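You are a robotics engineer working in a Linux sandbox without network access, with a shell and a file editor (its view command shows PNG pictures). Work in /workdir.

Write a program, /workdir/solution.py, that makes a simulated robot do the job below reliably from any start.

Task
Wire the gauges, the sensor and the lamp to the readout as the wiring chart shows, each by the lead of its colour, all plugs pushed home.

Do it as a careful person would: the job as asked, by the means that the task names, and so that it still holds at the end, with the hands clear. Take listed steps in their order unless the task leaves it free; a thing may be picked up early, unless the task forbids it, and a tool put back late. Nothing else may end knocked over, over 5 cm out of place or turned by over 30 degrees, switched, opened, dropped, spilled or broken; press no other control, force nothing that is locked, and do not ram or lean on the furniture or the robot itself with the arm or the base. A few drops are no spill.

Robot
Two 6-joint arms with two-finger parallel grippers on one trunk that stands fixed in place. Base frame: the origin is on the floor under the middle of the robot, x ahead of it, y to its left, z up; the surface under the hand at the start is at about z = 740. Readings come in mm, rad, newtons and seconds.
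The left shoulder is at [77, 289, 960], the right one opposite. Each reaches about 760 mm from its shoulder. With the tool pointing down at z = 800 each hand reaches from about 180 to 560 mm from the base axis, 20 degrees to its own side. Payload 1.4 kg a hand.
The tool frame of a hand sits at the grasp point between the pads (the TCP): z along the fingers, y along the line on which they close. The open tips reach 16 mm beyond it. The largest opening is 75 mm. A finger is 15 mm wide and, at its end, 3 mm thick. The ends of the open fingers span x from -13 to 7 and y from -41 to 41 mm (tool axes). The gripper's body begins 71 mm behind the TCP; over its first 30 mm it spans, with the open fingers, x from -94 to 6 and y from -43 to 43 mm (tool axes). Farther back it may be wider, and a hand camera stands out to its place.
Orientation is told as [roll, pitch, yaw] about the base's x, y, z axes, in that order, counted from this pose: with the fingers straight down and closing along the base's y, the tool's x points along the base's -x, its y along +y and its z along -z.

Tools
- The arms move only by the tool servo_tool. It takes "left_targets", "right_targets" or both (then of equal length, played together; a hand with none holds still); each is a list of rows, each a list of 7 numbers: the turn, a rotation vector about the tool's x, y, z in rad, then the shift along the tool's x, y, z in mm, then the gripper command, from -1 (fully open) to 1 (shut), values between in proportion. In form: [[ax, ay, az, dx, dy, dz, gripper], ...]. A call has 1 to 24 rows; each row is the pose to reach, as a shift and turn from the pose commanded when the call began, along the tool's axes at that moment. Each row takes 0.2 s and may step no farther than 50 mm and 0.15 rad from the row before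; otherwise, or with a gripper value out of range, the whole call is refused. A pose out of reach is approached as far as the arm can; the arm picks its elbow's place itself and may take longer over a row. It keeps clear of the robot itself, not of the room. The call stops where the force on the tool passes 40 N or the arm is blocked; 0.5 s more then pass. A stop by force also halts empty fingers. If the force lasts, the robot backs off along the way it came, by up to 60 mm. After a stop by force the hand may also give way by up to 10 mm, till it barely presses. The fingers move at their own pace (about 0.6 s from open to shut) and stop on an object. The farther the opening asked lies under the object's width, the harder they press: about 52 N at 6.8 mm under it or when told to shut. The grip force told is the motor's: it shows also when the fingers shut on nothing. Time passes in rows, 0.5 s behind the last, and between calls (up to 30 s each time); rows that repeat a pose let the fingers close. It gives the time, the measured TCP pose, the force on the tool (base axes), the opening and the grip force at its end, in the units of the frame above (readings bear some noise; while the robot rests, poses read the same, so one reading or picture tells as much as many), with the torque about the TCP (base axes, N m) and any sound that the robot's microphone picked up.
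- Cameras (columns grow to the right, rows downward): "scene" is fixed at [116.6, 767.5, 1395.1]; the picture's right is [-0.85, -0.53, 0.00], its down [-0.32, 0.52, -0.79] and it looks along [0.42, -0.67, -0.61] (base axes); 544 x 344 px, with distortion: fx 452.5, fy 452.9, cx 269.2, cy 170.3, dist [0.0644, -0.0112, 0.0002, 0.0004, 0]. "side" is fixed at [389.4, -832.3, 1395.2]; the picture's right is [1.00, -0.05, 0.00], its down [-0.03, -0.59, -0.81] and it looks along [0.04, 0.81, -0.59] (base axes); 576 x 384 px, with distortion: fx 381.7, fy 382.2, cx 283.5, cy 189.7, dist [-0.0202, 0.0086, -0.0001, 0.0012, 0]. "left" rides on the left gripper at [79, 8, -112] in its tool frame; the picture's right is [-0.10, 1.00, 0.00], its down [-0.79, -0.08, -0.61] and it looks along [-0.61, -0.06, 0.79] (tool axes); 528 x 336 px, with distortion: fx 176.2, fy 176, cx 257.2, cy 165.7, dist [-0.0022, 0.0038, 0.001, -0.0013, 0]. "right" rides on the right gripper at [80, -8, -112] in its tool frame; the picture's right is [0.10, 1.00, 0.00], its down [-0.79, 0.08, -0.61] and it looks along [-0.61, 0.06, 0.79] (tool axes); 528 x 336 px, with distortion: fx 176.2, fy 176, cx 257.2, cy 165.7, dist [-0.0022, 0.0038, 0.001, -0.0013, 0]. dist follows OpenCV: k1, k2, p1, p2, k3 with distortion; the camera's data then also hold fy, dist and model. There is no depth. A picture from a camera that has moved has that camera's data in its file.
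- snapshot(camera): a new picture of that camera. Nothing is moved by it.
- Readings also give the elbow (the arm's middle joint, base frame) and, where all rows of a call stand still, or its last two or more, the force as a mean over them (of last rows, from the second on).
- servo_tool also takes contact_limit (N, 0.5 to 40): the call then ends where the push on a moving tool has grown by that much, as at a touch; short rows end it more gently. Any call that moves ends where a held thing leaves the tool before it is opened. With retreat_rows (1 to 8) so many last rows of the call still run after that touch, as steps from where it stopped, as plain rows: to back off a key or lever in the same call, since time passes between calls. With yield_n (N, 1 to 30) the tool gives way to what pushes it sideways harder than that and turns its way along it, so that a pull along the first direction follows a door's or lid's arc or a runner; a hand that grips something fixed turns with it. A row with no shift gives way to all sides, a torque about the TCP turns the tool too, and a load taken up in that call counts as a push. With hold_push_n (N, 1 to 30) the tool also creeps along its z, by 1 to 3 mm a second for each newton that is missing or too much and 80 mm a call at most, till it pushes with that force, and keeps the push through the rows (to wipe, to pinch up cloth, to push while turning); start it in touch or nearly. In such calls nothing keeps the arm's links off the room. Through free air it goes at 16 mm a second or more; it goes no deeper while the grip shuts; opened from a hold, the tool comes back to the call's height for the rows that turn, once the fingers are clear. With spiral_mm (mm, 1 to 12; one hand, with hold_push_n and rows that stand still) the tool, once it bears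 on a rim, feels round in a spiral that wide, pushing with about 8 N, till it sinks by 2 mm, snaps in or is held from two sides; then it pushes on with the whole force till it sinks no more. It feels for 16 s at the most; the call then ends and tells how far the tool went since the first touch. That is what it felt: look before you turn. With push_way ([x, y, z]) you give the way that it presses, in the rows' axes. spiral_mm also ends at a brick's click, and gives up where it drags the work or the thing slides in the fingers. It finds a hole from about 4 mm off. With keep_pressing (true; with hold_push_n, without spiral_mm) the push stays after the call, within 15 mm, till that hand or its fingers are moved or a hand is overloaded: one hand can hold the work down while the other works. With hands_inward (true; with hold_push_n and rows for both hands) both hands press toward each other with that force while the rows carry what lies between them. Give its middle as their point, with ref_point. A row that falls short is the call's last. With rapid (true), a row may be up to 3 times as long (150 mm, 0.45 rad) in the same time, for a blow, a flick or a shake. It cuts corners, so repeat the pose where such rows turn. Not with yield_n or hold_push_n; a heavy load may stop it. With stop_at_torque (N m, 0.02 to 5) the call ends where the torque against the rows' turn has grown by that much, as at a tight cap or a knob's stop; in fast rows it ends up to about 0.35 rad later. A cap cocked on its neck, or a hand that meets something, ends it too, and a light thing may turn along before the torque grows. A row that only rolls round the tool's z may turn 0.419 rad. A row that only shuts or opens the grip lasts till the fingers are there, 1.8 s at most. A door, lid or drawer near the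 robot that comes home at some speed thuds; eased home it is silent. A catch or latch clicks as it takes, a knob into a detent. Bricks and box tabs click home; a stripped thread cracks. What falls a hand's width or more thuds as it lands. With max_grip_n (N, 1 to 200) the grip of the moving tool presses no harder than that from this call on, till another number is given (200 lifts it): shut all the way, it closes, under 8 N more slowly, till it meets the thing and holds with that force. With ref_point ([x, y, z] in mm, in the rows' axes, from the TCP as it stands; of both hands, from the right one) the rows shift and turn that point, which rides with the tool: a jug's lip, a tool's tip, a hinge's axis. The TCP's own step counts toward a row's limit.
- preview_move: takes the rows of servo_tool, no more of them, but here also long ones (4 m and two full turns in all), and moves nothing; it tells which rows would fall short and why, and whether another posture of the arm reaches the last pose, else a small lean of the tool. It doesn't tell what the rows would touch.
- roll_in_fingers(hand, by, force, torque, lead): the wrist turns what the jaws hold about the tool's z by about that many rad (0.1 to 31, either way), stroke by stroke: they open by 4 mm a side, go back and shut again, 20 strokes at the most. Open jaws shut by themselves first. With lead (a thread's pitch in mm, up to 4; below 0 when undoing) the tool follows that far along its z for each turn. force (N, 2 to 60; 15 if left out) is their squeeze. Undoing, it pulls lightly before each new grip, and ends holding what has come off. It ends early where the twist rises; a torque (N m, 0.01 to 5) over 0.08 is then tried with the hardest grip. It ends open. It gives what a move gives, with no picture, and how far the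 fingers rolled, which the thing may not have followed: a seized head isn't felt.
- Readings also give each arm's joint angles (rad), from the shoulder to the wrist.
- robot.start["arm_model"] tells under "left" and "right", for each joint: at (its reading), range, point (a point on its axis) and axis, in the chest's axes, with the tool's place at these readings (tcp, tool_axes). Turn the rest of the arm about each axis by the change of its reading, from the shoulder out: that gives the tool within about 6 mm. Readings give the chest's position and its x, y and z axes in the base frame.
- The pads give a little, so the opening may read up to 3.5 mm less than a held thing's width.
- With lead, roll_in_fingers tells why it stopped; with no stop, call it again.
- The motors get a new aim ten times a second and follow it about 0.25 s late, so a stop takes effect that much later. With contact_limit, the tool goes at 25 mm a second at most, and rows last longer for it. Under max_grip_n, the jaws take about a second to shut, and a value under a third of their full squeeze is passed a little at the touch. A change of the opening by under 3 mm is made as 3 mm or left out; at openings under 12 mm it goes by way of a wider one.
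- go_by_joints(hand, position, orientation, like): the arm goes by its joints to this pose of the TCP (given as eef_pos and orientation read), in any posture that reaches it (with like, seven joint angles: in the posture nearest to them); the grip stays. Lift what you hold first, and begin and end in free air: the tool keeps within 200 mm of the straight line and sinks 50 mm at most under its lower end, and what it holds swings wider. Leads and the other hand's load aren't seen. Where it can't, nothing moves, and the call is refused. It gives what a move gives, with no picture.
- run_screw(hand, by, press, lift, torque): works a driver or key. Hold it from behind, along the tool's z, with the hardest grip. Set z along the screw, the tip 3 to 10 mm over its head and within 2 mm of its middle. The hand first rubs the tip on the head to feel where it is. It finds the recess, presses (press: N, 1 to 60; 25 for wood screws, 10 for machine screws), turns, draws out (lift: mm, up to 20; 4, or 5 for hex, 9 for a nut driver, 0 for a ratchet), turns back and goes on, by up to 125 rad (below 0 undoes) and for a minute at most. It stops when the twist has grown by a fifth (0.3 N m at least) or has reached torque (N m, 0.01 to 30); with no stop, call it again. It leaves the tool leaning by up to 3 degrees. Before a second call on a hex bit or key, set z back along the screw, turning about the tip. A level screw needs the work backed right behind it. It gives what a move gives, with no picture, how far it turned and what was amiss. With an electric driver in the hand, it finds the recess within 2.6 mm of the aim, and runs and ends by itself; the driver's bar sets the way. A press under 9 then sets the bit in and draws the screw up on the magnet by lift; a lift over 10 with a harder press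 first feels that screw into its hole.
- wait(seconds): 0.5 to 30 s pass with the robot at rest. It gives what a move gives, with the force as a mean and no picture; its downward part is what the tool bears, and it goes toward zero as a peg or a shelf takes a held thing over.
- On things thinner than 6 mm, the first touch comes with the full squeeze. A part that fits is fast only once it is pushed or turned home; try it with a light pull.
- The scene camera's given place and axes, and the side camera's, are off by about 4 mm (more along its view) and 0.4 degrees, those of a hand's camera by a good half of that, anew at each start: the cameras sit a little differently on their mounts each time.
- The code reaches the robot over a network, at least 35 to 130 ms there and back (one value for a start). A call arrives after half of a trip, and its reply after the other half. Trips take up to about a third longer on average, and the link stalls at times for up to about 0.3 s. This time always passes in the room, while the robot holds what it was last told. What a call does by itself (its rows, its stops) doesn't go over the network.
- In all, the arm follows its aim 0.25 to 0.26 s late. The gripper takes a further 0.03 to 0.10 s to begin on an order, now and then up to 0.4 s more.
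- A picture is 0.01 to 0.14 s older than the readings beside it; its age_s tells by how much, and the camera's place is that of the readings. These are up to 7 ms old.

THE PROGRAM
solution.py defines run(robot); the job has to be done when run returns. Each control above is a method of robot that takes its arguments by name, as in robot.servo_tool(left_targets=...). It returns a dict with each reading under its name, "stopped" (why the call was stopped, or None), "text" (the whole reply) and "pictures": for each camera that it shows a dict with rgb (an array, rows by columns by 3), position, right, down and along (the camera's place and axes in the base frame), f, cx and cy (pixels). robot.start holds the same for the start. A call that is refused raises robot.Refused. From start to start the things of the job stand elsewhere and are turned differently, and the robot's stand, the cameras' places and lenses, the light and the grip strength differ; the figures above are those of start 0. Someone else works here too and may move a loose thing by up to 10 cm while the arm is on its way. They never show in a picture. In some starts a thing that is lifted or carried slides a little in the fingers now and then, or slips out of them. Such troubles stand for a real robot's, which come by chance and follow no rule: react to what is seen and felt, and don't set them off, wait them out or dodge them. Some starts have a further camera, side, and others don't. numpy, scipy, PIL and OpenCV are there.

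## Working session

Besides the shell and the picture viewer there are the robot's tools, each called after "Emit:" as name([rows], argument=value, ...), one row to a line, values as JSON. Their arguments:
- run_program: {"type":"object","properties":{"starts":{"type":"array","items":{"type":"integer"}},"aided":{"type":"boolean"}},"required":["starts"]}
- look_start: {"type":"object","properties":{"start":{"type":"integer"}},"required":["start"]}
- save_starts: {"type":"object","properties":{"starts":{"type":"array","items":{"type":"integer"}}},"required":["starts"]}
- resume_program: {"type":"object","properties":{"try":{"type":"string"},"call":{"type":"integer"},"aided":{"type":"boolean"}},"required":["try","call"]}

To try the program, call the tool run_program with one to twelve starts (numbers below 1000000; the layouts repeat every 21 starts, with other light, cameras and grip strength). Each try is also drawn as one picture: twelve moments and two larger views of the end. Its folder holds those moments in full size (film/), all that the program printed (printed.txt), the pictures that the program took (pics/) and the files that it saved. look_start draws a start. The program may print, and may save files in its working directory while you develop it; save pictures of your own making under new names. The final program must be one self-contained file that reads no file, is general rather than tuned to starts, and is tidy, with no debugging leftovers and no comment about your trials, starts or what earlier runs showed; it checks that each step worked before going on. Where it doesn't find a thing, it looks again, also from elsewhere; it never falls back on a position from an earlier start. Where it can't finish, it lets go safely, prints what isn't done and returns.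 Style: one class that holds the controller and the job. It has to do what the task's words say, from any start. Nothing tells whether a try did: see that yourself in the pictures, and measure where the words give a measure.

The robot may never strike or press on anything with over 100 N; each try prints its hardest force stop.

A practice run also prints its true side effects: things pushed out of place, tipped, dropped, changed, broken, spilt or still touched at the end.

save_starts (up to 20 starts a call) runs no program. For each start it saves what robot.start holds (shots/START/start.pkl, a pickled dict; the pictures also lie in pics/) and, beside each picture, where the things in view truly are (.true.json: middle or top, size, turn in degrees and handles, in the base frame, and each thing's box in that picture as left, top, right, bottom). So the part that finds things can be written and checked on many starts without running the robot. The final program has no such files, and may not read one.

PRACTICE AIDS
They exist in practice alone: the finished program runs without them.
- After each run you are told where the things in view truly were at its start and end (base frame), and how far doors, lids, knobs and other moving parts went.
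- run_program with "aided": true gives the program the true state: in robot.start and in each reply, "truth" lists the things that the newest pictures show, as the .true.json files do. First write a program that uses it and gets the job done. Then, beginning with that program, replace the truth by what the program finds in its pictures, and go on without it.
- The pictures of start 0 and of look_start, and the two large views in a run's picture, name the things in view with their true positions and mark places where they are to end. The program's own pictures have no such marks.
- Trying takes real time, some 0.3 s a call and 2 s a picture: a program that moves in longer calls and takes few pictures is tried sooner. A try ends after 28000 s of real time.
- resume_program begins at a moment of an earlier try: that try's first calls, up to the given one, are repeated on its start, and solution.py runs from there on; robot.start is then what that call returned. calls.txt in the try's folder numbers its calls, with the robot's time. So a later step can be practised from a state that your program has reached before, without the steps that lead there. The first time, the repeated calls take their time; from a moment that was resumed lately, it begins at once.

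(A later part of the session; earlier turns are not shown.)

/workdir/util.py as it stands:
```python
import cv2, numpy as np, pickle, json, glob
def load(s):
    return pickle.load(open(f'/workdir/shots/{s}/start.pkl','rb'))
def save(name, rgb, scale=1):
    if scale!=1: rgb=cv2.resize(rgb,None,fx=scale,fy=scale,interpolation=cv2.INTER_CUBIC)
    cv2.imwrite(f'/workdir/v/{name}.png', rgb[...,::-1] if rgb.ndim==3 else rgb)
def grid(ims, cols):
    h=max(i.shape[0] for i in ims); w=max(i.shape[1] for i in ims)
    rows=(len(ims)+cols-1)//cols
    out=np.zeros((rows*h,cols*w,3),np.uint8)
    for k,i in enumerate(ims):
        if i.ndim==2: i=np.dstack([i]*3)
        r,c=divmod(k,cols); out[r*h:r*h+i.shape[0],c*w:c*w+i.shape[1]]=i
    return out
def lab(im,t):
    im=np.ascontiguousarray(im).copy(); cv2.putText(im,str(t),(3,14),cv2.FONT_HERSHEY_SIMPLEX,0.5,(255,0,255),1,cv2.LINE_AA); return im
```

View /workdir/v/s0.png

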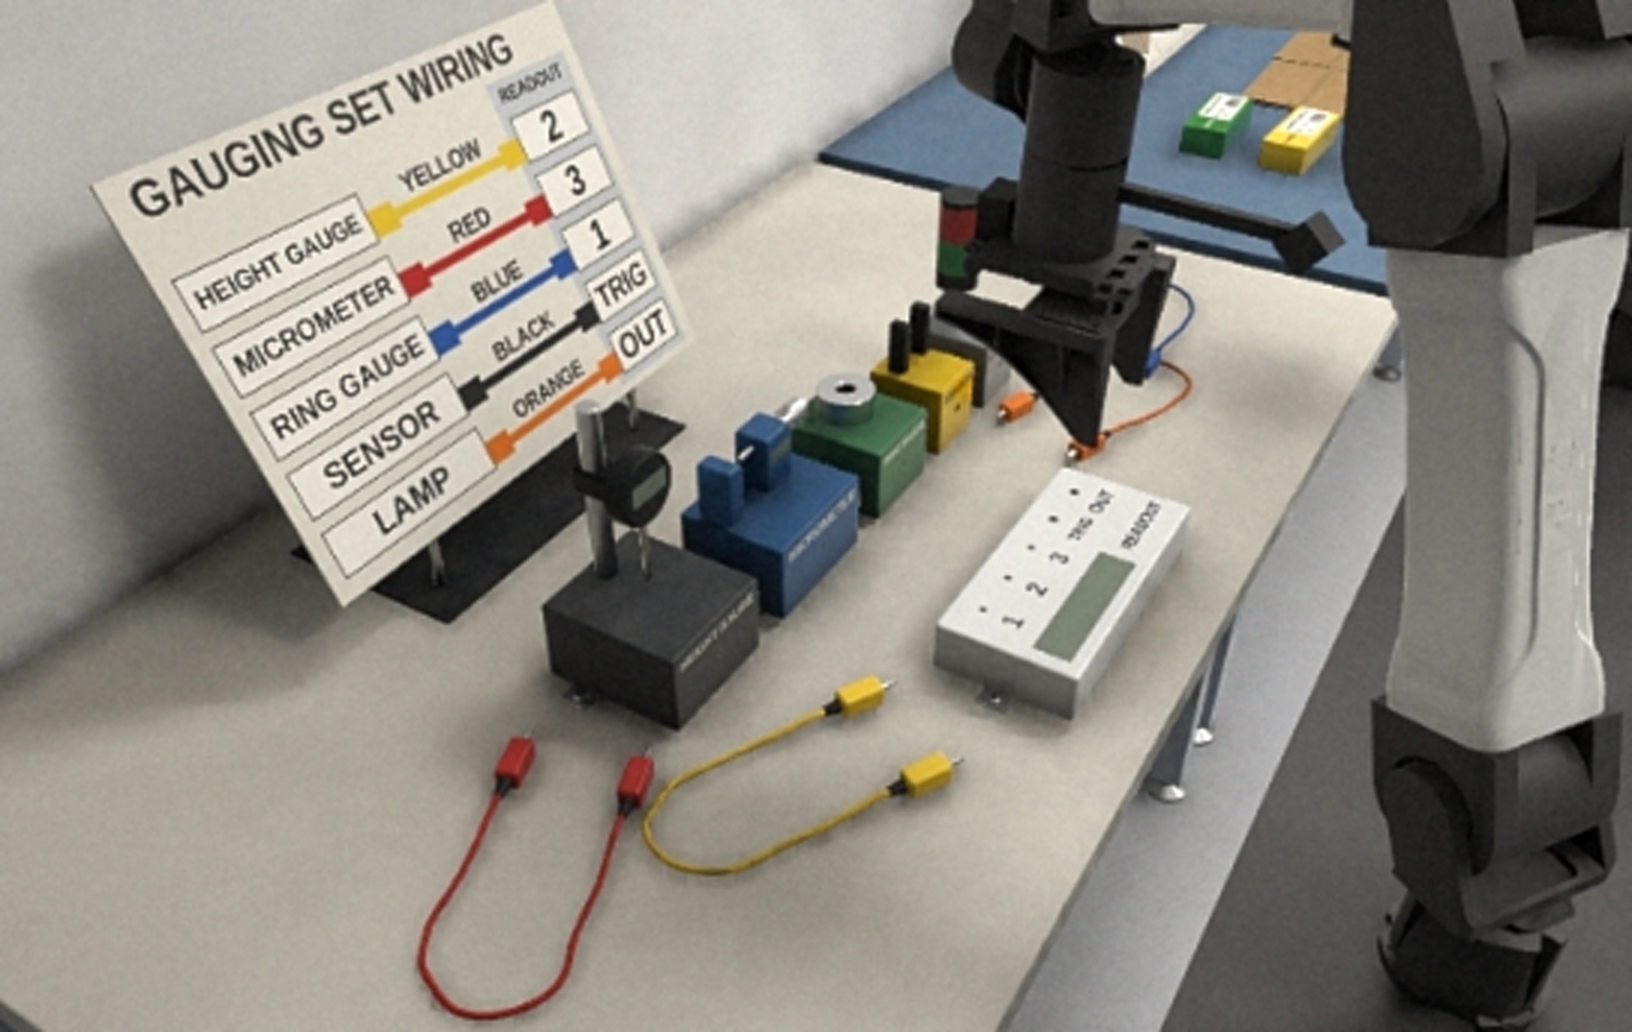

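View /workdir/v/g1.png

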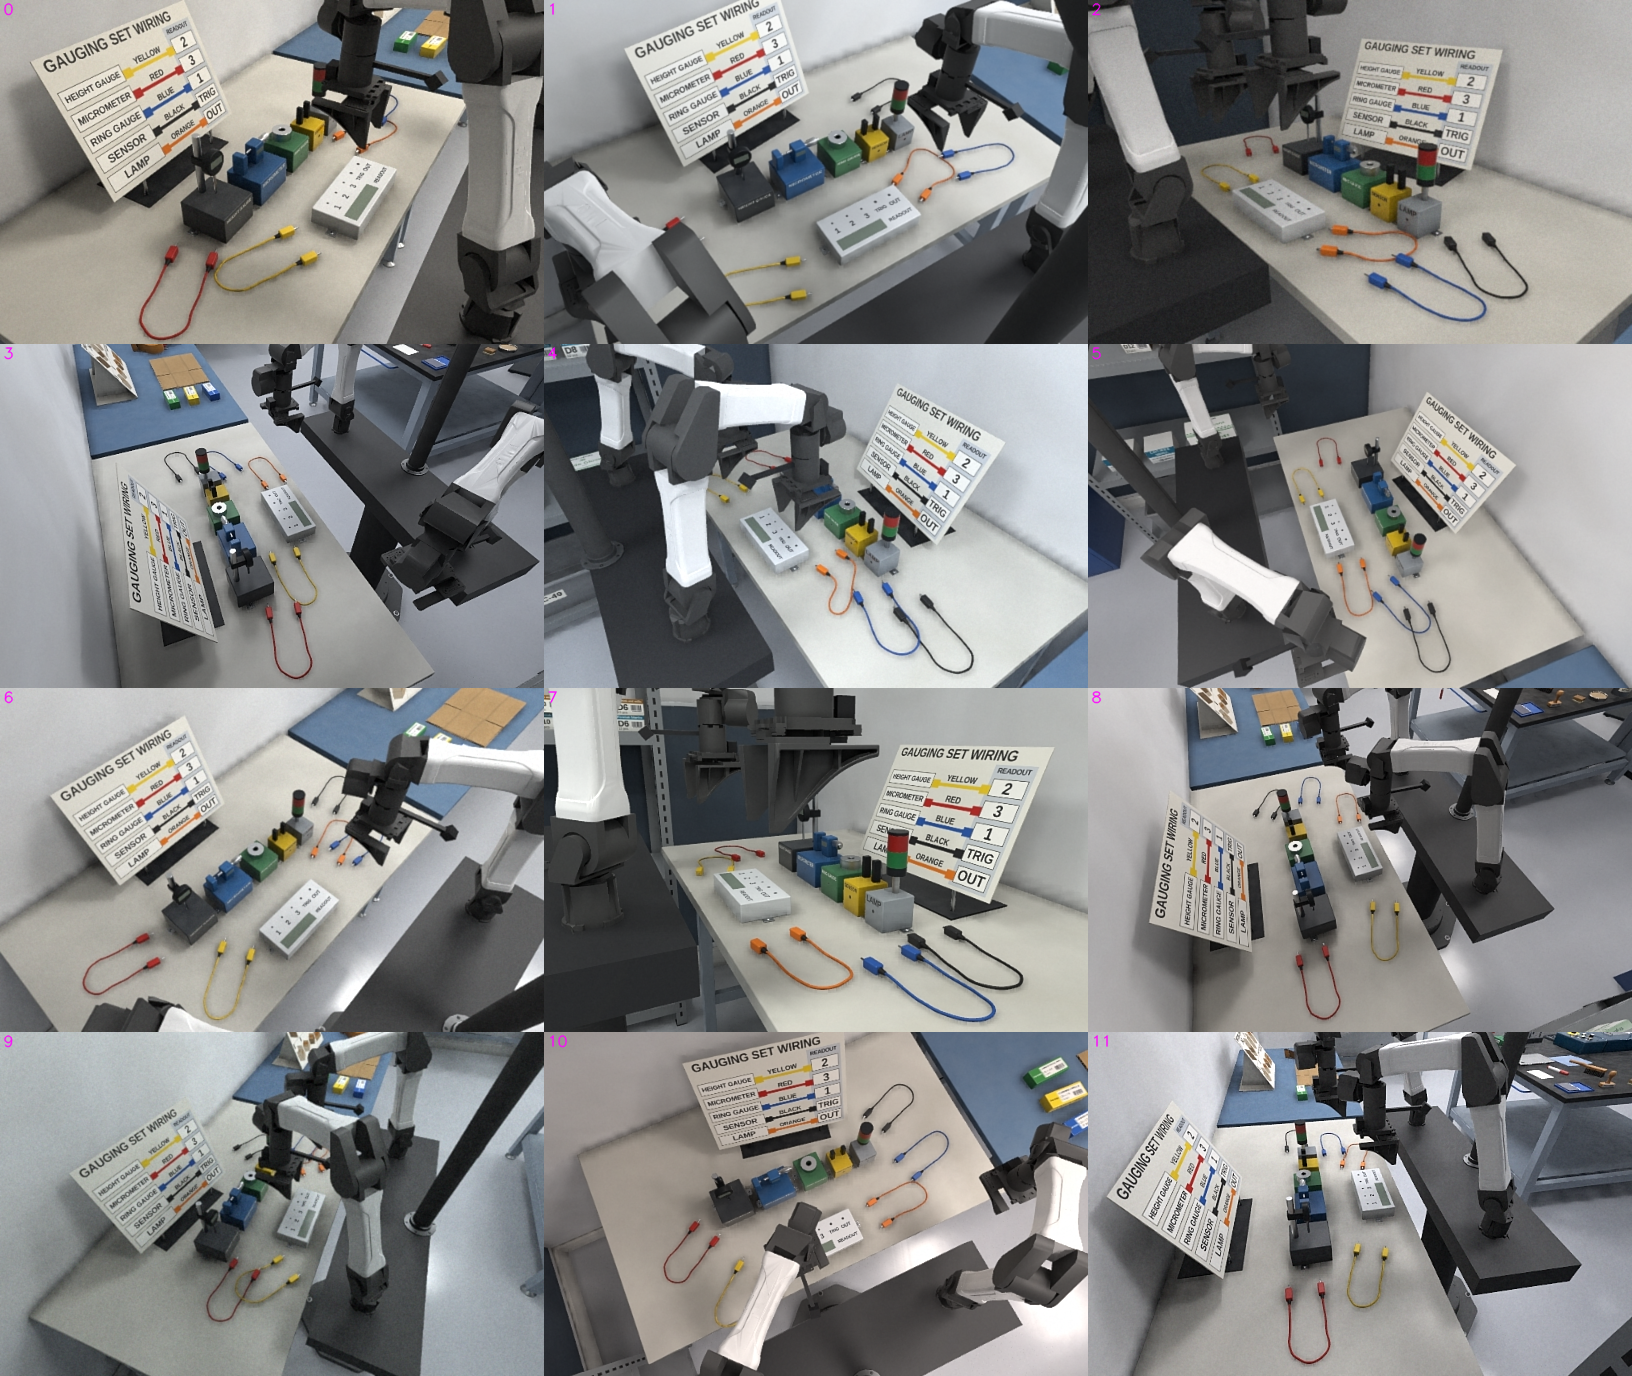

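View /workdir/v/g2.png

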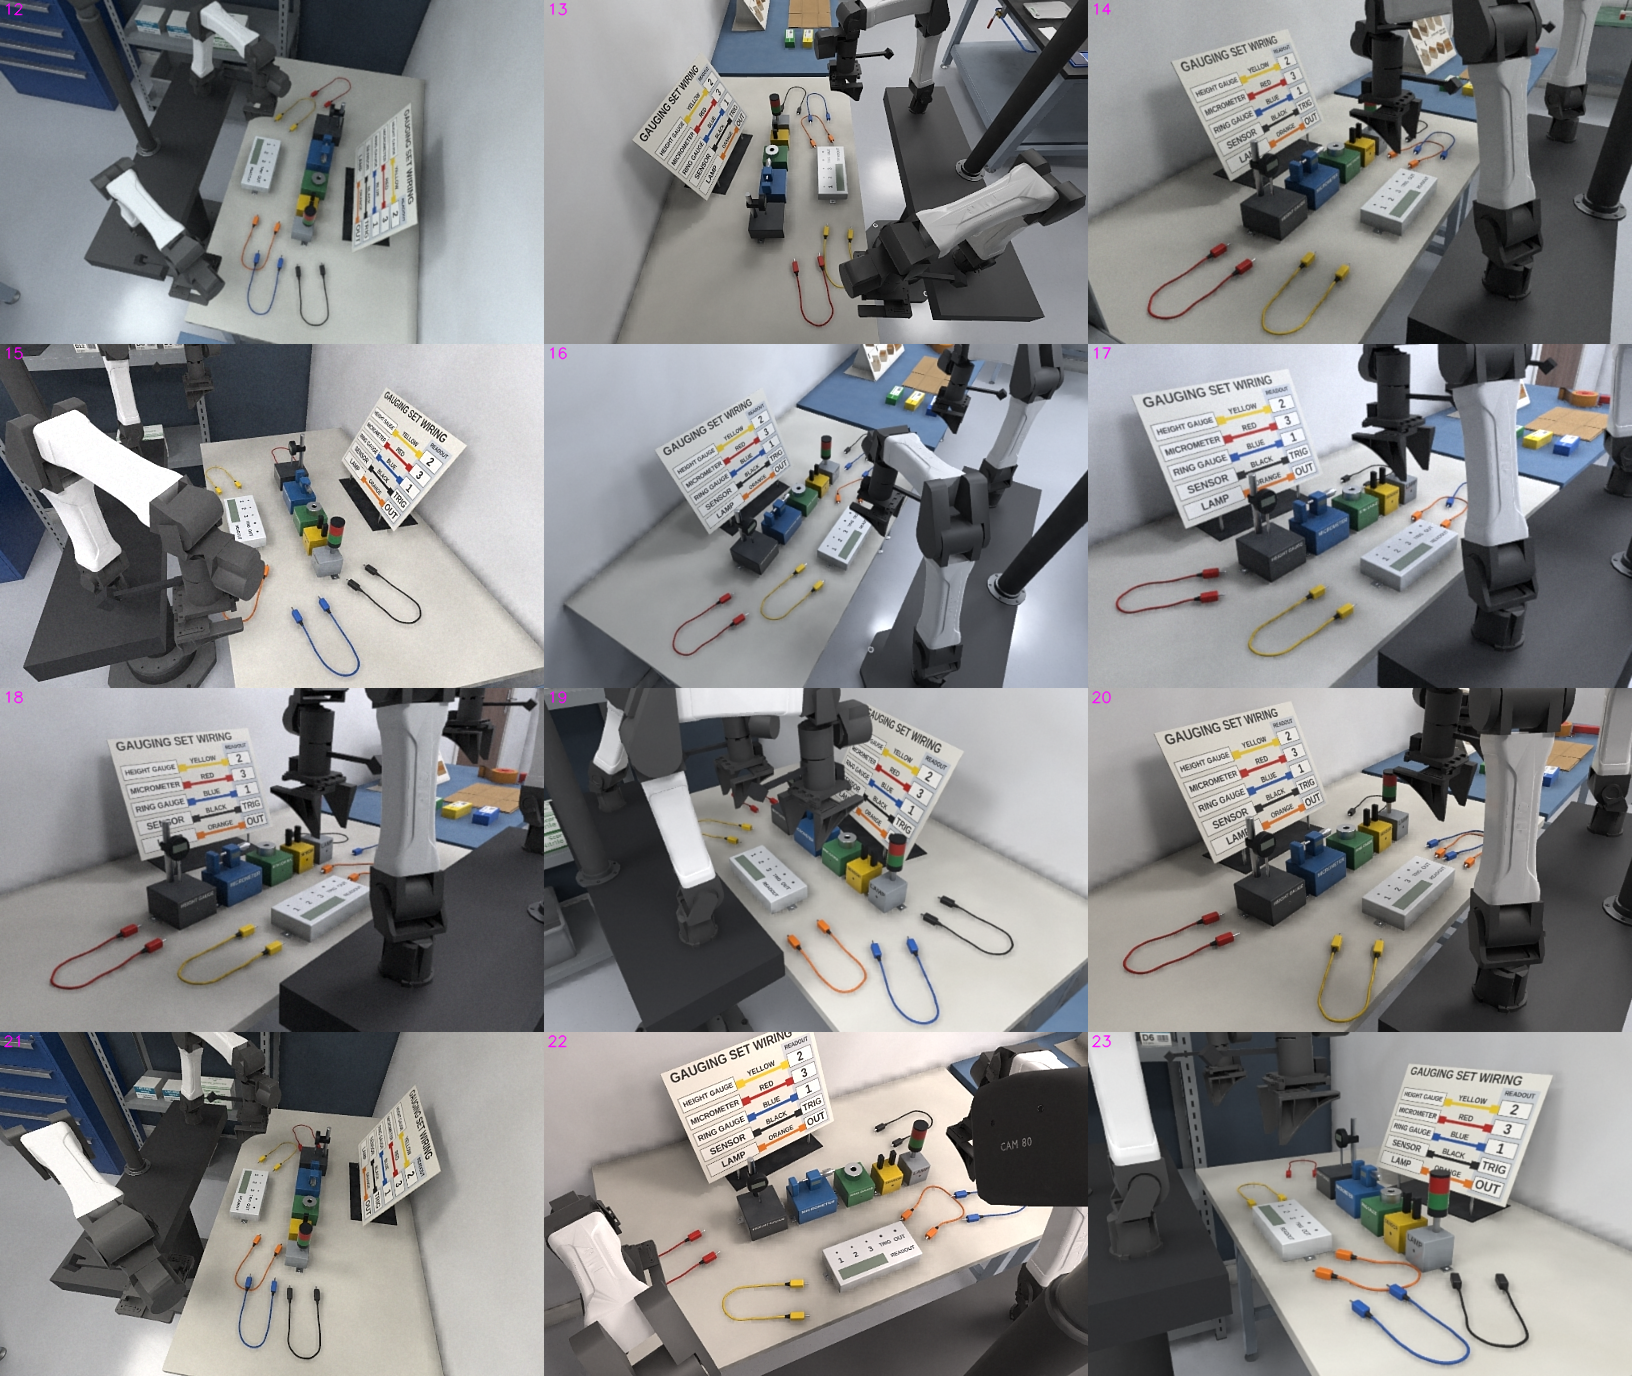

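View /workdir/v/l0.png

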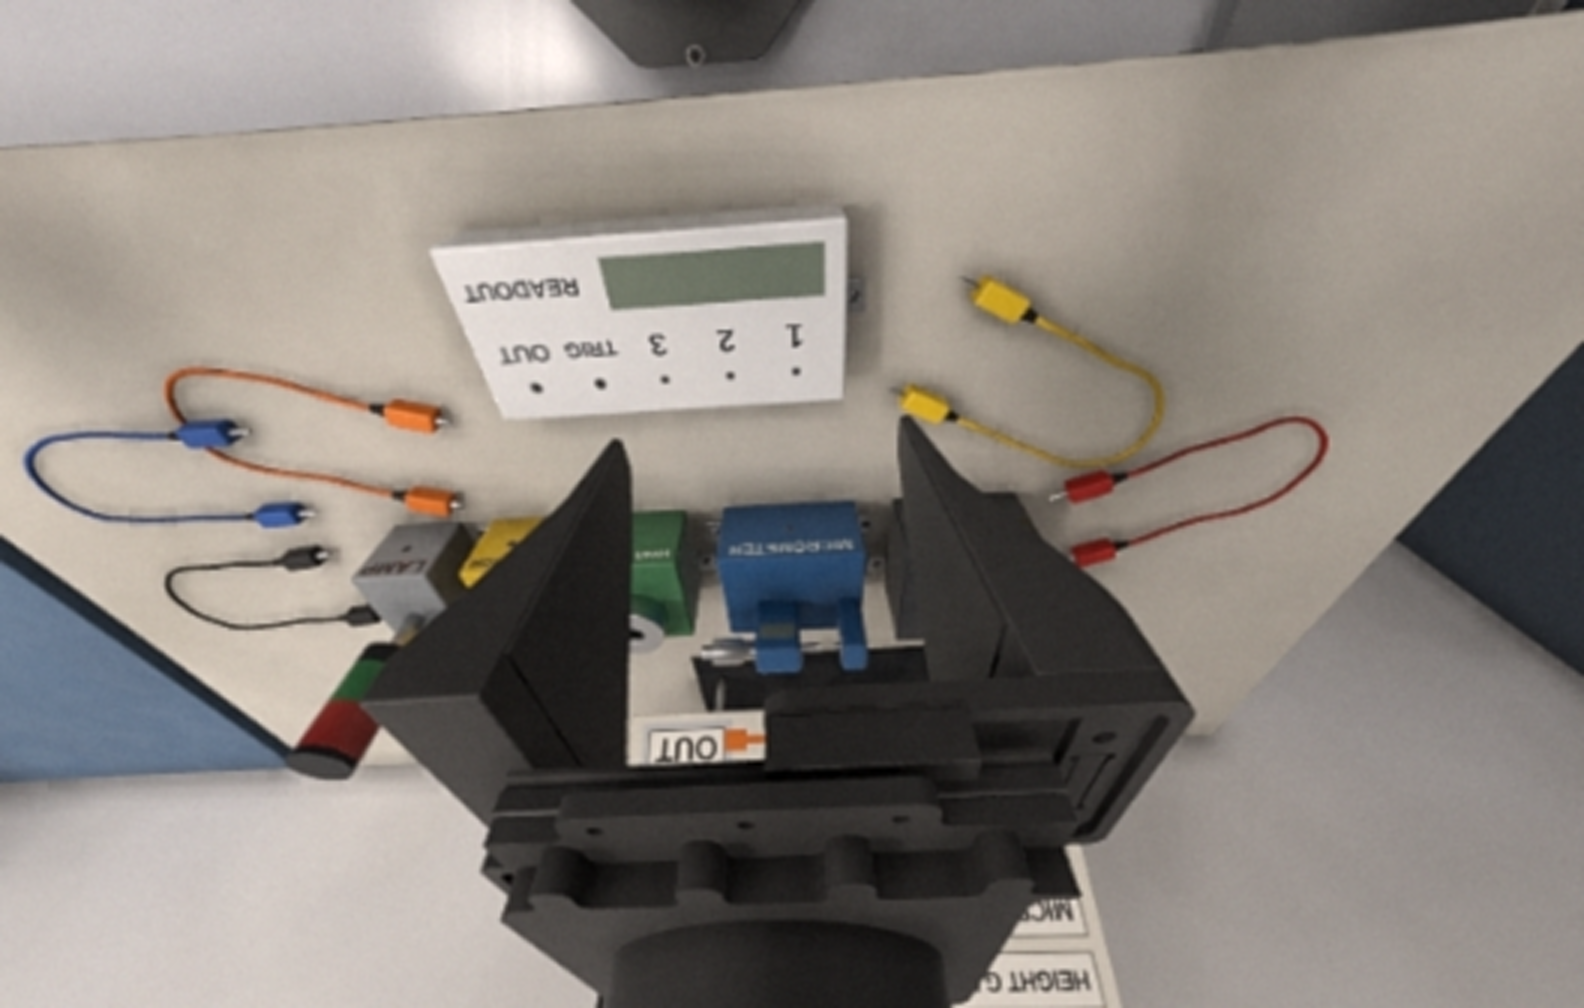

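```bash
cd /workdir; python3 -c "
from util import *
for s in range(22):
    th={}
    names=set()
    for f in glob.glob(f'shots/{s}/pics/*.true.json'):
        for t in json.load(open(f))['things']:
            names.add(t['name'])
            if 'plug' in t['name']: th[(t['name'],tuple(t['centre']))]=t
    print(s,' | '.join(f\"{k[0][:3]} {k[1][0]:.0f},{k[1][1]:.0f},{k[1][2]:.0f} {v['yaw']:.0f}\" for k,v in sorted(th.items())), [n for n in names if 'plug' not in n and 'lead' not in n])
print(load(1)['pictures']['side']['position'],load(2)['pictures']['side']['position'],load(3)['pictures']['side']['position'])
"
```

```text
0 bla 545,-327,748 89 | bla 624,-317,748 95 | blu 417,-312,748 -90 | blu 495,-312,748 138 | ora 413,-162,748 79 | ora 489,-186,748 74 | red 512,336,748 125 | red 587,363,748 105 | yel 358,237,748 76 | yel 428,198,748 58 []
1 bla 674,-380,748 94 | bla 752,-363,748 100 | blu 354,-420,748 83 | blu 432,-436,748 85 | ora 356,-297,748 66 | ora 430,-268,748 153 | red 511,245,748 118 | red 589,263,748 98 | yel 284,103,748 84 | yel 359,74,748 66 []
2 bla 548,-444,748 54 | bla 618,-481,748 60 | blu 358,-442,748 105 | blu 437,-428,748 85 | ora 350,-317,748 125 | ora 414,-268,748 175 | red 485,275,748 84 | red 559,246,748 64 | yel 322,83,748 106 | yel 402,85,748 88 []
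3 bla 623,-425,748 93 | bla 701,-410,748 99 | blu 466,-374,748 112 | blu 542,-351,748 114 | ora 333,-247,748 97 | ora 413,-241,748 97 | red 528,255,748 62 | red 606,236,748 71 | yel 444,88,748 98 | yel 523,76,748 85 []
4 bla 482,-453,748 77 | bla 561,-461,748 84 | blu 430,-360,748 40 | blu 508,-379,748 88 | ora 408,-240,748 180 | ora 486,-221,748 48 | red 541,264,748 126 | red 616,293,748 107 | yel 316,197,748 120 | yel 393,218,748 102 []
5 bla 528,-451,748 -94 | bla 607,-460,748 81 | blu 462,-367,748 120 | blu 537,-337,748 119 | ora 381,-235,748 86 | ora 460,-244,748 83 | red 461,275,748 96 | red 540,263,748 76 | yel 333,104,748 108 | yel 413,109,748 90 ['rod blank carton']
6 bla 578,-426,748 96 | bla 655,-407,748 102 | blu 400,-295,748 -49 | blu 488,-296,748 -96 | ora 439,-267,748 112 | ora 518,-233,748 86 | red 601,331,748 89 | red 678,309,748 69 | yel 430,146,748 132 | yel 501,182,748 114 []
7 bla 547,-347,748 82 | bla 627,-347,748 86 | blu 432,-388,748 103 | blu 511,-377,748 105 | ora 294,-251,748 103 | ora 373,-236,748 103 | red 418,316,748 120 | red 497,331,748 89 | yel 295,225,748 102 | yel 370,198,748 62 []
8 bla 619,-335,748 51 | bla 687,-377,748 57 | blu 417,-363,748 77 | blu 494,-388,748 80 | ora 285,-206,748 82 | ora 364,-221,748 81 | red 572,297,748 104 | red 652,296,748 85 | yel 308,235,748 82 | yel 382,204,748 64 []
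9 bla 612,-194,748 58 | bla 684,-228,748 63 | blu 375,-285,748 153 | blu 454,-290,748 93 | ora 310,-241,748 -158 | ora 373,-193,748 57 | red 364,288,748 96 | red 444,280,748 71 | yel 252,257,748 80 | yel 319,215,748 24 ['wiring chart']
10 bla 601,-422,748 105 | bla 674,-391,748 111 | blu 410,-429,748 128 | blu 488,-409,748 112 | ora 315,-274,748 101 | ora 395,-262,748 96 | red 492,233,748 134 | red 562,273,748 115 | yel 327,145,748 139 | yel 391,193,748 124 []
11 bla 502,-375,748 83 | bla 582,-374,748 89 | blu 354,-318,748 103 | blu 434,-316,748 99 | ora 294,-204,748 76 | ora 371,-226,748 60 | red 507,323,748 106 | red 587,324,748 86 | yel 319,240,748 83 | yel 394,211,748 66 []
12 bla 564,-296,748 99 | bla 641,-273,748 105 | blu 421,-281,748 96 | blu 501,-279,748 99 | ora 384,-152,748 87 | ora 463,-160,748 87 | red 485,485,748 69 | red 550,438,748 50 | yel 364,323,748 75 | yel 434,284,748 57 ['end mill pack']
13 bla 531,-417,748 71 | bla 609,-432,748 77 | blu 402,-374,748 102 | blu 482,-365,748 104 | ora 395,-249,748 113 | ora 470,-221,748 113 | red 450,264,748 119 | red 528,280,748 91 | yel 350,176,748 115 | yel 429,165,748 86 []
14 bla 481,-321,748 46 | bla 559,-312,748 79 | blu 347,-264,748 -82 | blu 427,-256,749 -86 | ora 403,-171,748 46 | ora 479,-195,748 68 | red 526,387,748 97 | red 605,376,748 78 | yel 349,306,748 106 | yel 429,308,748 88 []
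15 bla 653,-336,748 111 | bla 724,-297,748 117 | blu 473,-391,748 107 | blu 552,-374,748 110 | ora 355,-198,748 65 | ora 427,-234,748 65 | red 602,283,748 104 | red 682,281,748 84 | yel 341,180,748 121 | yel 417,203,748 103 ['rod blank carton']
16 bla 514,-444,749 -90 | bla 609,-439,748 -76 | blu 480,-336,748 70 | blu 560,-347,748 -91 | ora 443,-209,748 -152 | ora 512,-168,748 63 | red 534,378,748 83 | red 608,348,748 63 | yel 398,180,748 88 | yel 474,157,748 70 []
17 bla 669,-154,748 88 | bla 748,-145,748 94 | blu 349,-230,748 113 | blu 425,-206,748 115 | ora 370,-94,748 98 | ora 450,-86,748 98 | red 565,444,748 70 | red 630,398,748 50 | yel 339,306,748 100 | yel 419,299,748 82 []
18 bla 717,-249,748 53 | blu 408,-257,748 80 | blu 488,-262,748 94 | ora 397,-107,748 158 | ora 477,-105,748 100 | red 501,403,748 107 | red 581,407,748 88 | yel 332,257,748 99 | yel 412,249,748 81 []
19 bla 536,-465,748 94 | bla 614,-448,748 100 | blu 371,-460,748 68 | blu 442,-496,748 71 | ora 242,-339,748 92 | ora 322,-340,748 92 | red 458,231,748 109 | red 538,237,748 90 | yel 316,104,748 135 | yel 384,145,748 117 ['wiring chart']
20 bla 649,-270,748 99 | bla 726,-248,748 104 | blu 359,-177,748 149 | blu 428,-209,748 171 | ora 307,-177,748 90 | ora 387,-177,748 92 | red 559,370,748 86 | red 634,344,748 66 | yel 307,218,748 131 | yel 379,253,748 113 []
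21 bla 545,-327,748 89 | bla 624,-317,748 95 | blu 417,-312,748 -90 | blu 495,-312,748 138 | ora 413,-162,748 79 | ora 489,-186,748 74 | red 512,336,748 125 | red 587,363,748 105 | yel 358,237,748 76 | yel 428,198,748 58 []
[ 778.8 -704.2 1631.4] [ 472.4 -910.2 1521.7] [ 111.5 -285.5 1844.6]
```

```bash
cd /workdir; python3 -c "
from util import *
def crop(s,c,x0,y0,x1,y1,k):
    return cv2.resize(load(s)['pictures'][c]['rgb'][y0:y1,x0:x1],None,fx=k,fy=k,interpolation=cv2.INTER_CUBIC)
def gam(i): return (255*(i/255.)**0.55).astype(np.uint8)
save('a',grid([gam(crop(7,'scene',80,0,350,130,3)),gam(crop(23,'scene',60,0,330,130,3)),crop(7,'scene',150,120,420,250,3),crop(23,'scene',130,110,400,240,3),crop(22,'scene',160,80,430,210,3),crop(18,'scene',120,120,390,250,3)],2))
"
```

```text
(no output)
```

View /workdir/v/a.png

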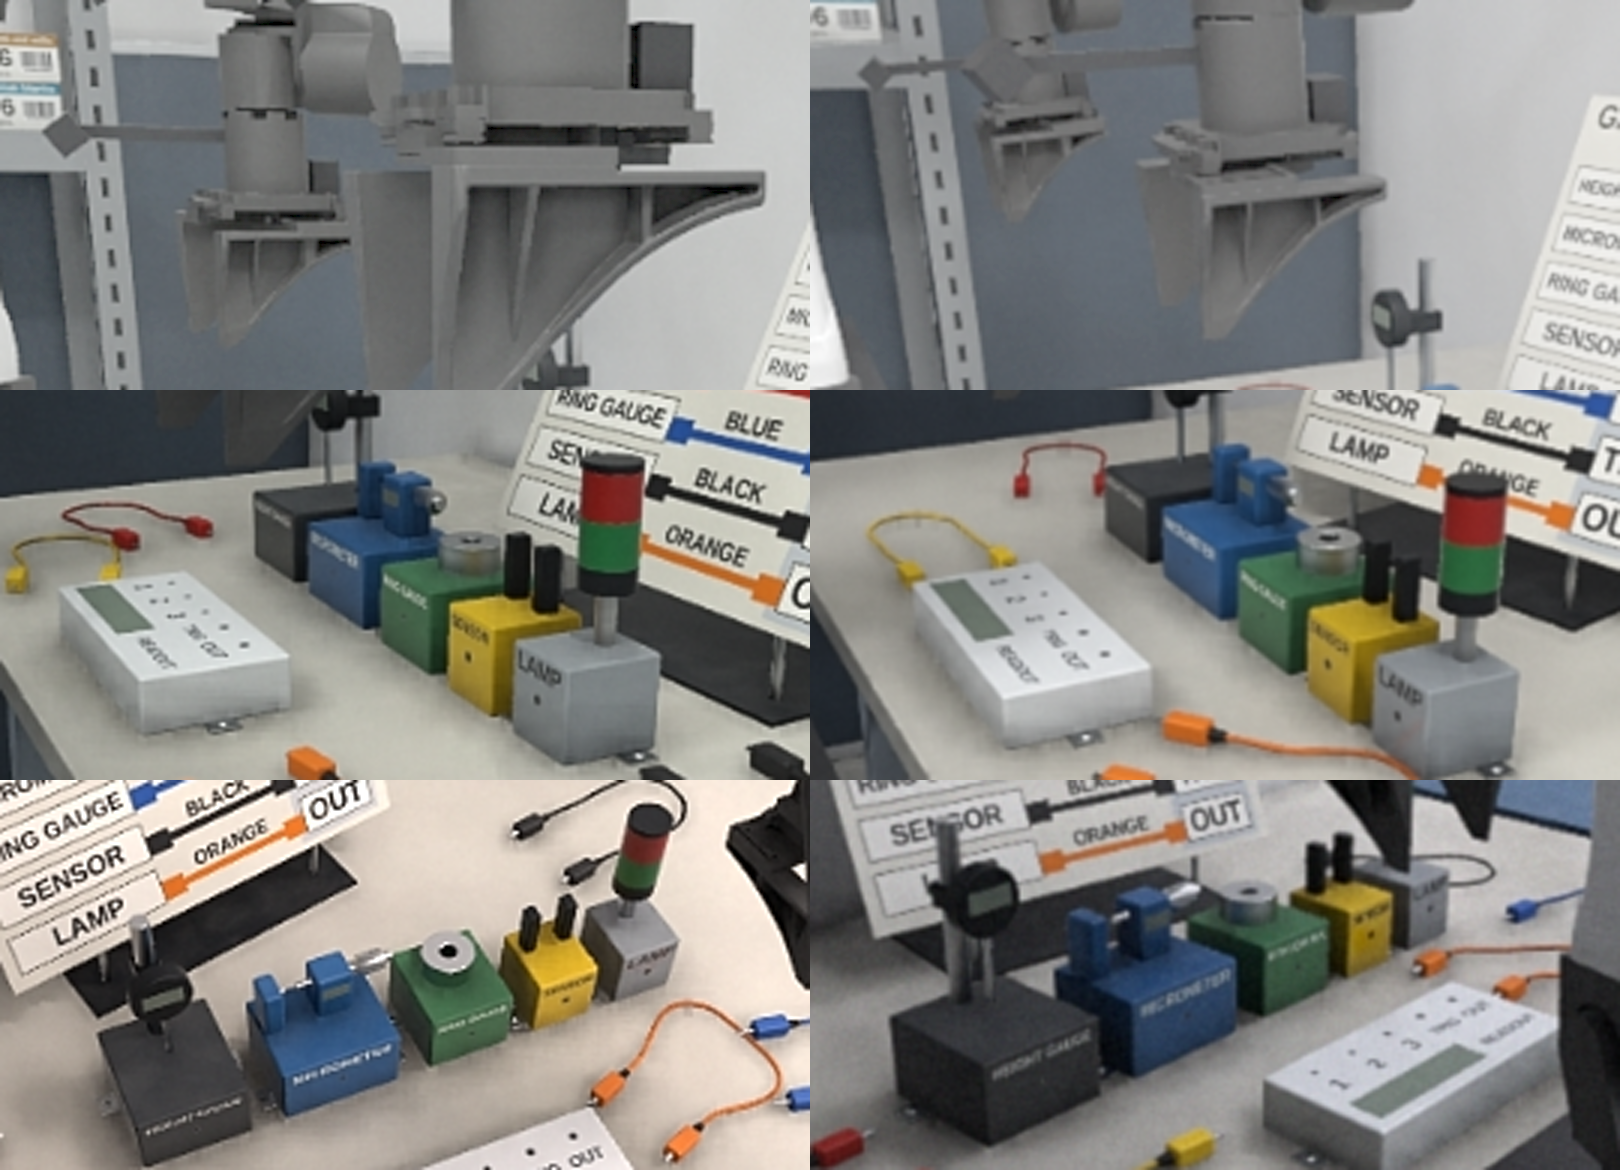

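```bash
cd /workdir; cat > kin.py <<'E'
import numpy as np
from scipy.spatial.transform import Rotation as Rot
R0=np.diag([-1.,1.,-1.])
def rv(v): return Rot.from_rotvec(v).as_matrix()
def logR(R): return Rot.from_matrix(R).as_rotvec()
def rpy2R(o): return Rot.from_euler('xyz',o).as_matrix()@R0
def R2rpy(R): return Rot.from_matrix(R@R0.T).as_euler('xyz')
def ypr(yaw,tilt,roll=0):
    """yaw about z, tilt forward (fingers toward +x), roll about the heading; degrees"""
    return rv([0,0,np.radians(yaw)])@rv([np.radians(roll),0,0])@rv([0,-np.radians(tilt),0])@R0
IDX=[0,1,3,4,5,6]
class Arm:
    def __init__(s,start,h):
        m=start['arm_model'][h]; c=np.array(start['chest position'])
        s.q0=np.array(m['at'])[IDX]; s.lim=np.array(m['range'])[IDX]
        s.pt=np.array(m['point'])[IDX]+c; s.ax=np.array(m['axis'])[IDX]
        s.ax/=np.linalg.norm(s.ax,axis=1)[:,None]
        s.p0=np.array(m['tcp'])+c
        u,_,vt=np.linalg.svd(np.array(m['tool_axes']).T); s.Rt=u@vt
    def fk(s,q,full=False):
        R=np.eye(3); t=np.zeros(3); P=[];A=[]
        for i in range(6):
            p=R@s.pt[i]+t; a=R@s.ax[i]; P.append(p);A.append(a)
            d=q[i]-s.q0[i]; K=np.array([[0,-a[2],a[1]],[a[2],0,-a[0]],[-a[1],a[0],0]])
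            Q=np.eye(3)+np.sin(d)*K+(1-np.cos(d))*K@K
            R=Q@R; t=Q@(t-p)+p
        p=R@s.p0+t; Rr=R@s.Rt
        if full:
            P=np.array(P);A=np.array(A)
            return p,Rr,np.vstack([np.cross(A,p-P).T,A.T]),P
        return p,Rr
    def ik(s,p,R,q=None,it=40):
        q=s.q0.copy() if q is None else q.copy()
        W=np.array([1,1,1,200,200,200.])
        for _ in range(it):
            pp,RR,J,_P=s.fk(q,True)
            e=np.r_[p-pp,logR(R@RR.T)]*W
            if np.abs(e).max()<0.05: break
            Jw=J*W[:,None]
            dq=np.linalg.solve(Jw.T@Jw+25*np.eye(6),Jw.T@e)
            dq*=min(1,0.4/np.abs(dq).max())
            q=np.clip(q+dq,s.lim[:,0],s.lim[:,1])
        return q,np.linalg.norm(e)
    def margin(s,q): return np.minimum(q-s.lim[:,0],s.lim[:,1]-q)
E
cat > t1.py <<'E'
from util import *; from kin import *
np.set_printoptions(precision=2,suppress=True,linewidth=200)
d=load(0); L=Arm(d,'left'); Rr=Arm(d,'right')
d2=load(3)
for h,a in (('left',L),('right',Rr)):
    p,R=a.fk(np.array(d2[h+'_joint angles'])[IDX]); print(p,d2[h+'_eef_pos'],R2rpy(R),d2[h+'_orientation'])
print('max reach by tilt, heading along azimuth; y=-380,z=752')
for tilt in (0,10,20,30,40,50,60):
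    ok=[x for x in range(200,850,10) if Rr.ik(np.array([x,-380,752.]),ypr(0,tilt))[1]<0.5]
    print(tilt,min(ok),max(ok))
print('yaw90 reach')
for yaw in (90,-90):
  for tilt in (-30,-20,0,20,30,45):
    ok=[x for x in range(200,850,10) if Rr.ik(np.array([x,-380,752.]),ypr(yaw,tilt))[1]<0.5]
    print(yaw,tilt,(min(ok),max(ok)) if ok else None)
E
python3 t1.py
```

```text
[296.15 404.49 968.47] [295.9, 404.5, 968.3] [ 0.01  0.   -0.  ] [0.007, 0.004, 0.0]
[ 295.49 -262.02  970.03] [295.5, -262.4, 970.2] [ 0. -0.  0.] [0.004, -0.002, 0.0]
max reach by tilt, heading along azimuth; y=-380,z=752
0 200 540
10 200 580
20 200 630
30 210 670
40 260 710
50 300 740
60 360 770
yaw90 reach
90 -30 (200, 590)
90 -20 (200, 590)
90 0 (200, 590)
90 20 (260, 580)
90 30 (340, 570)
90 45 (510, 540)
-90 -30 (200, 540)
-90 -20 (200, 550)
-90 0 (200, 580)
-90 20 (200, 590)
-90 30 (200, 590)
-90 45 (200, 590)
```

```bash
cd /workdir; cat > dev.py <<'E'
import numpy as np, pickle, os, time
from kin import *
np.set_printoptions(precision=2,suppress=True,linewidth=200)
class Dev:
    def __init__(s,robot):
        s.r=robot; s.last=robot.start; s.log=[]
        s.cmd={h:(np.array(robot.start[h+'_eef_pos']),rpy2R(robot.start[h+'_orientation'])) for h in('left','right')}
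        s.grip={'left':-1,'right':-1}
    def pose(s,h): return np.array(s.last[h+'_eef_pos']),rpy2R(s.last[h+'_orientation'])
    def rec(s,tag,rep):
        s.last=rep; s.log.append((tag,{h:(c[0].copy(),c[1].copy()) for h,c in s.cmd.items()},rep)); return rep
    def move(s,h,p=None,R=None,g=None,step=30,astep=0.12,hold=0,**kw):
        p0,Rs=s.cmd[h]; p=p0 if p is None else np.array(p,float); R=Rs if R is None else R
        if g is not None: s.grip[h]=g
        w=logR(Rs.T@R); n=max(1,int(np.ceil(max(np.linalg.norm(p-p0)/step,np.linalg.norm(w)/astep))))
        path=[(p0+(p-p0)*k/n,Rs@rv(w*k/n)) for k in range(1,n+1)]+[(p,R)]*hold
        while path:
            a,Ra=s.cmd[h]; ch,path=path[:24],path[24:]
            rows=[[*map(float,logR(Ra.T@Rb)),*map(float,Ra.T@(b-a)),float(s.grip[h])] for b,Rb in ch]
            rep=s.r.servo_tool(**{h+'_targets':rows},**kw); s.cmd[h]=ch[-1]; s.rec('move',rep)
            if rep['stopped']: print('STOP',rep['stopped']); break
        return rep
    def show(s,h,t=''):
        p,R=s.pose(h); c,Rc=s.cmd[h]; l=s.last
        print(t,'t',l['t'],'p',p,'dp',p-c,'dR',np.degrees(logR(R@Rc.T)),'F',l[h+'_ft_force'],'w',l[h+'_gripper_width'],l[h+'_grip_force'],'q',l[h+'_joint angles'])
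    def snap(s,c,tag=''):
        rep=s.r.snapshot(camera=c); s.log.append(('snap '+c+' '+tag,dict(s.cmd),rep)); return rep
    def dump(s): pickle.dump(s.log,open('log.pkl','wb'))
E
cat > solution.py <<'E'
import sys,os,time; sys.path.insert(0,'/workdir')
from dev import *
def run(robot):
    print(os.getcwd(), [a for a in dir(robot) if not a.startswith('_')])
    d=Dev(robot); t0=time.time()
    r=d.move('left',[330,150,950],ypr(0,0)); print(r['text'],list(r),list(r['pictures']),time.time()-t0)
    r=d.snap('left'); print(r['text'],list(r),time.time()-t0)
    d.move('right',[300,-400,950],ypr(0,0))
    for y,yaw in ((200,0),(100,0),(0,-10),(-80,-20)):
        for x,z,tilt in ((380,860,0),(430,850,20),(470,830,25)):
            d.move('left',[x,y,z],ypr(yaw,tilt)); d.show('left'); d.snap('left')
    d.snap('scene'); d.snap('side')
    print(robot.preview_move(left_targets=[[0,0,0,-400,0,0,-1]])['text'])
    print(time.time()-t0)
    d.dump()
E
```

```text
(no output)
```

Emit:
run_program(starts=[0])

```text
start 0: the program ran to its end; ended at 20 s after 30 calls; force stops 0; side effects: none; picture: runs/003_start0/film.png
truly, at the start (base frame, mm): yellow lead middle [444.0, 311.0, 743.0]; yellow plug middle [428.0, 198.0, 748.0], turned 58.0 degrees; yellow plug middle [358.0, 237.0, 748.0], turned 76.0 degrees; red lead middle [514.0, 450.0, 743.0]; red plug middle [587.0, 363.0, 748.0], turned 105.0 degrees; red plug middle [512.0, 336.0, 748.0], turned 125.0 degrees; blue lead middle [457.0, -418.0, 744.0]; blue plug middle [495.0, -312.0, 748.0], turned 138.0 degrees; blue plug middle [417.0, -312.0, 748.0], turned -90.0 degrees; black lead middle [597.0, -425.0, 743.0]; black plug middle [624.0, -317.0, 748.0], turned 95.0 degrees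; black plug middle [545.0, -327.0, 748.0], turned 89.0 degrees; orange lead middle [420.0, -273.0, 743.0]; orange plug middle [489.0, -186.0, 748.0], turned 74.0 degrees; orange plug middle [413.0, -162.0, 748.0], turned 79.0 degrees
truly, at the end (base frame, mm): yellow lead middle [444.0, 311.0, 743.0]; yellow plug middle [428.0, 198.0, 748.0], turned 58.0 degrees; yellow plug middle [358.0, 237.0, 748.0], turned 76.0 degrees; red lead middle [514.0, 450.0, 743.0]; red plug middle [587.0, 363.0, 748.0], turned 105.0 degrees; red plug middle [512.0, 336.0, 748.0], turned 125.0 degrees; blue lead middle [457.0, -418.0, 744.0]; blue plug middle [495.0, -312.0, 748.0], turned 138.0 degrees; blue plug middle [417.0, -312.0, 748.0], turned -90.0 degrees; black lead middle [597.0, -425.0, 743.0]; black plug middle [624.0, -317.0, 748.0], turned 95.0 degrees; black plug middle [545.0, -327.0, 748.0], turned 89.0 degrees; orange lead middle [420.0, -273.0, 743.0]; orange plug middle [489.0, -186.0, 748.0], turned 74.0 degrees; orange plug middle [413.0, -162.0, 748.0], turned 79.0 degrees; wiring chart middle [804.0, 135.0, 903.0], turned -89.0 degrees
t', 't', 'left_eef_pos', 'left_orientation', 'left_ft_force', 'left_torque', 'left_gripper_width', 'left_grip_force', 'left_joint angles', 'left_elbow', 'right_eef_pos', 'right_orientation', 'right_ft_force', 'right_torque', 'right_gripper_width', 'right_grip_force', 'right_joint angles', 'right_elbow', "left joints allow a turn about the tool's z of", 'chest position', 'chest axes', 'pictures'] [] 0.8535330295562744
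taken ['stopped', 'text', 'taken', 'pictures'] 1.9949796199798584
 t 4.0 p [379.4 200.1 859. ] dp [-0.6  0.1 -1. ] dR [0.11 0.11 0.11] F [-1.7, -0.2, -0.3] w 75.0 0.0 q [0.269, 0.487, 0.0, 1.707, 0.949, 1.573, 0.271]
 t 5.4 p [429.2 200.6 850.1] dp [-0.8  0.6  0.1] dR [-0.    0.23  0.11] F [1.7, -0.2, -0.8] w 75.0 0.1 q [0.272, 0.382, 0.0, 1.895, 0.531, 1.662, 0.258]
 t 6.5 p [467.7 199.8 829.3] dp [-2.3 -0.2 -0.7] dR [-0.21  0.53  0.02] F [-0.4, -0.1, -0.1] w 75.0 0.1 q [0.258, 0.487, 0.0, 1.85, 0.387, 1.676, 0.237]
 t 8.2 p [378.1  98.4 861.2] dp [-1.9 -1.6  1.2] dR [-0.   -0.23 -0.4 ] F [-0.6, 0.6, -1.1] w 75.0 0.2 q [0.508, 0.616, 0.0, 1.492, 1.03, 1.573, 0.501]
 t 9.7 p [429.5  99.4 849.5] dp [-0.5 -0.6 -0.5] dR [-0.11  0.29  0.08] F [1.7, -0.7, 0.1] w 75.0 0.0 q [0.515, 0.525, 0.0, 1.679, 0.634, 1.737, 0.49]
 t 10.9 p [469.6 100.1 830.4] dp [-0.4  0.1  0.4] dR [-0.21  0.31  0.02] F [-1.2, 0.2, 0.0] w 75.0 0.1 q [0.483, 0.616, 0.0, 1.632, 0.504, 1.763, 0.447]
 t 12.8 p [379.6   1.9 859.2] dp [-0.4  1.9 -0.8] dR [-0.01 -0.06 -0.2 ] F [1.5, -0.8, 0.7] w 75.0 0.0 q [0.7, 0.88, 0.0, 1.044, 1.215, 1.571, 0.524]
 t 14.2 p [429.3  -0.1 848.5] dp [-0.7 -0.1 -1.5] dR [-0.09  0.43 -0.03] F [0.7, -2.1, -0.1] w 75.0 0.1 q [0.696, 0.737, 0.0, 1.335, 0.77, 1.737, 0.497]
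 t 15.3 p [469.1   0.2 830.5] dp [-0.9  0.2  0.5] dR [-0.09  0.09  0.15] F [-2.2, 0.4, 0.3] w 75.0 0.1 q [0.66, 0.808, 0.0, 1.3, 0.642, 1.768, 0.449]
 t 17.1 p [396.8 -64.7 856.9] dp [16.8 15.3 -3.1] dR [-1.51 -4.87  1.61] F [0.6, 0.0, 0.1] w 75.0 0.1 q [0.799, 1.264, 0.0, 0.307, 1.494, 1.614, 0.476]
 t 18.4 p [446.7 -62.4 846.5] dp [16.7 17.6 -3.5] dR [-1.23 -4.36  1.94] F [0.7, -1.5, 0.4] w 75.0 0.2 q [0.778, 0.902, 0.0, 1.063, 0.789, 1.761, 0.424]
 t 19.6 p [488.4 -61.7 832.7] dp [18.4 18.3  2.7] dR [-1.31 -4.44  2.06] F [1.0, -0.5, 0.3] w 75.0 0.2 q [0.735, 0.972, 0.0, 1.012, 0.679, 1.777, 0.37]
left hand would fall short: row 1 (row 1: the arm can't take that pose from this posture; short by 356.0 mm and 0.0 rad; no clear posture reaches the last pose from here)
32.108784914016724
```

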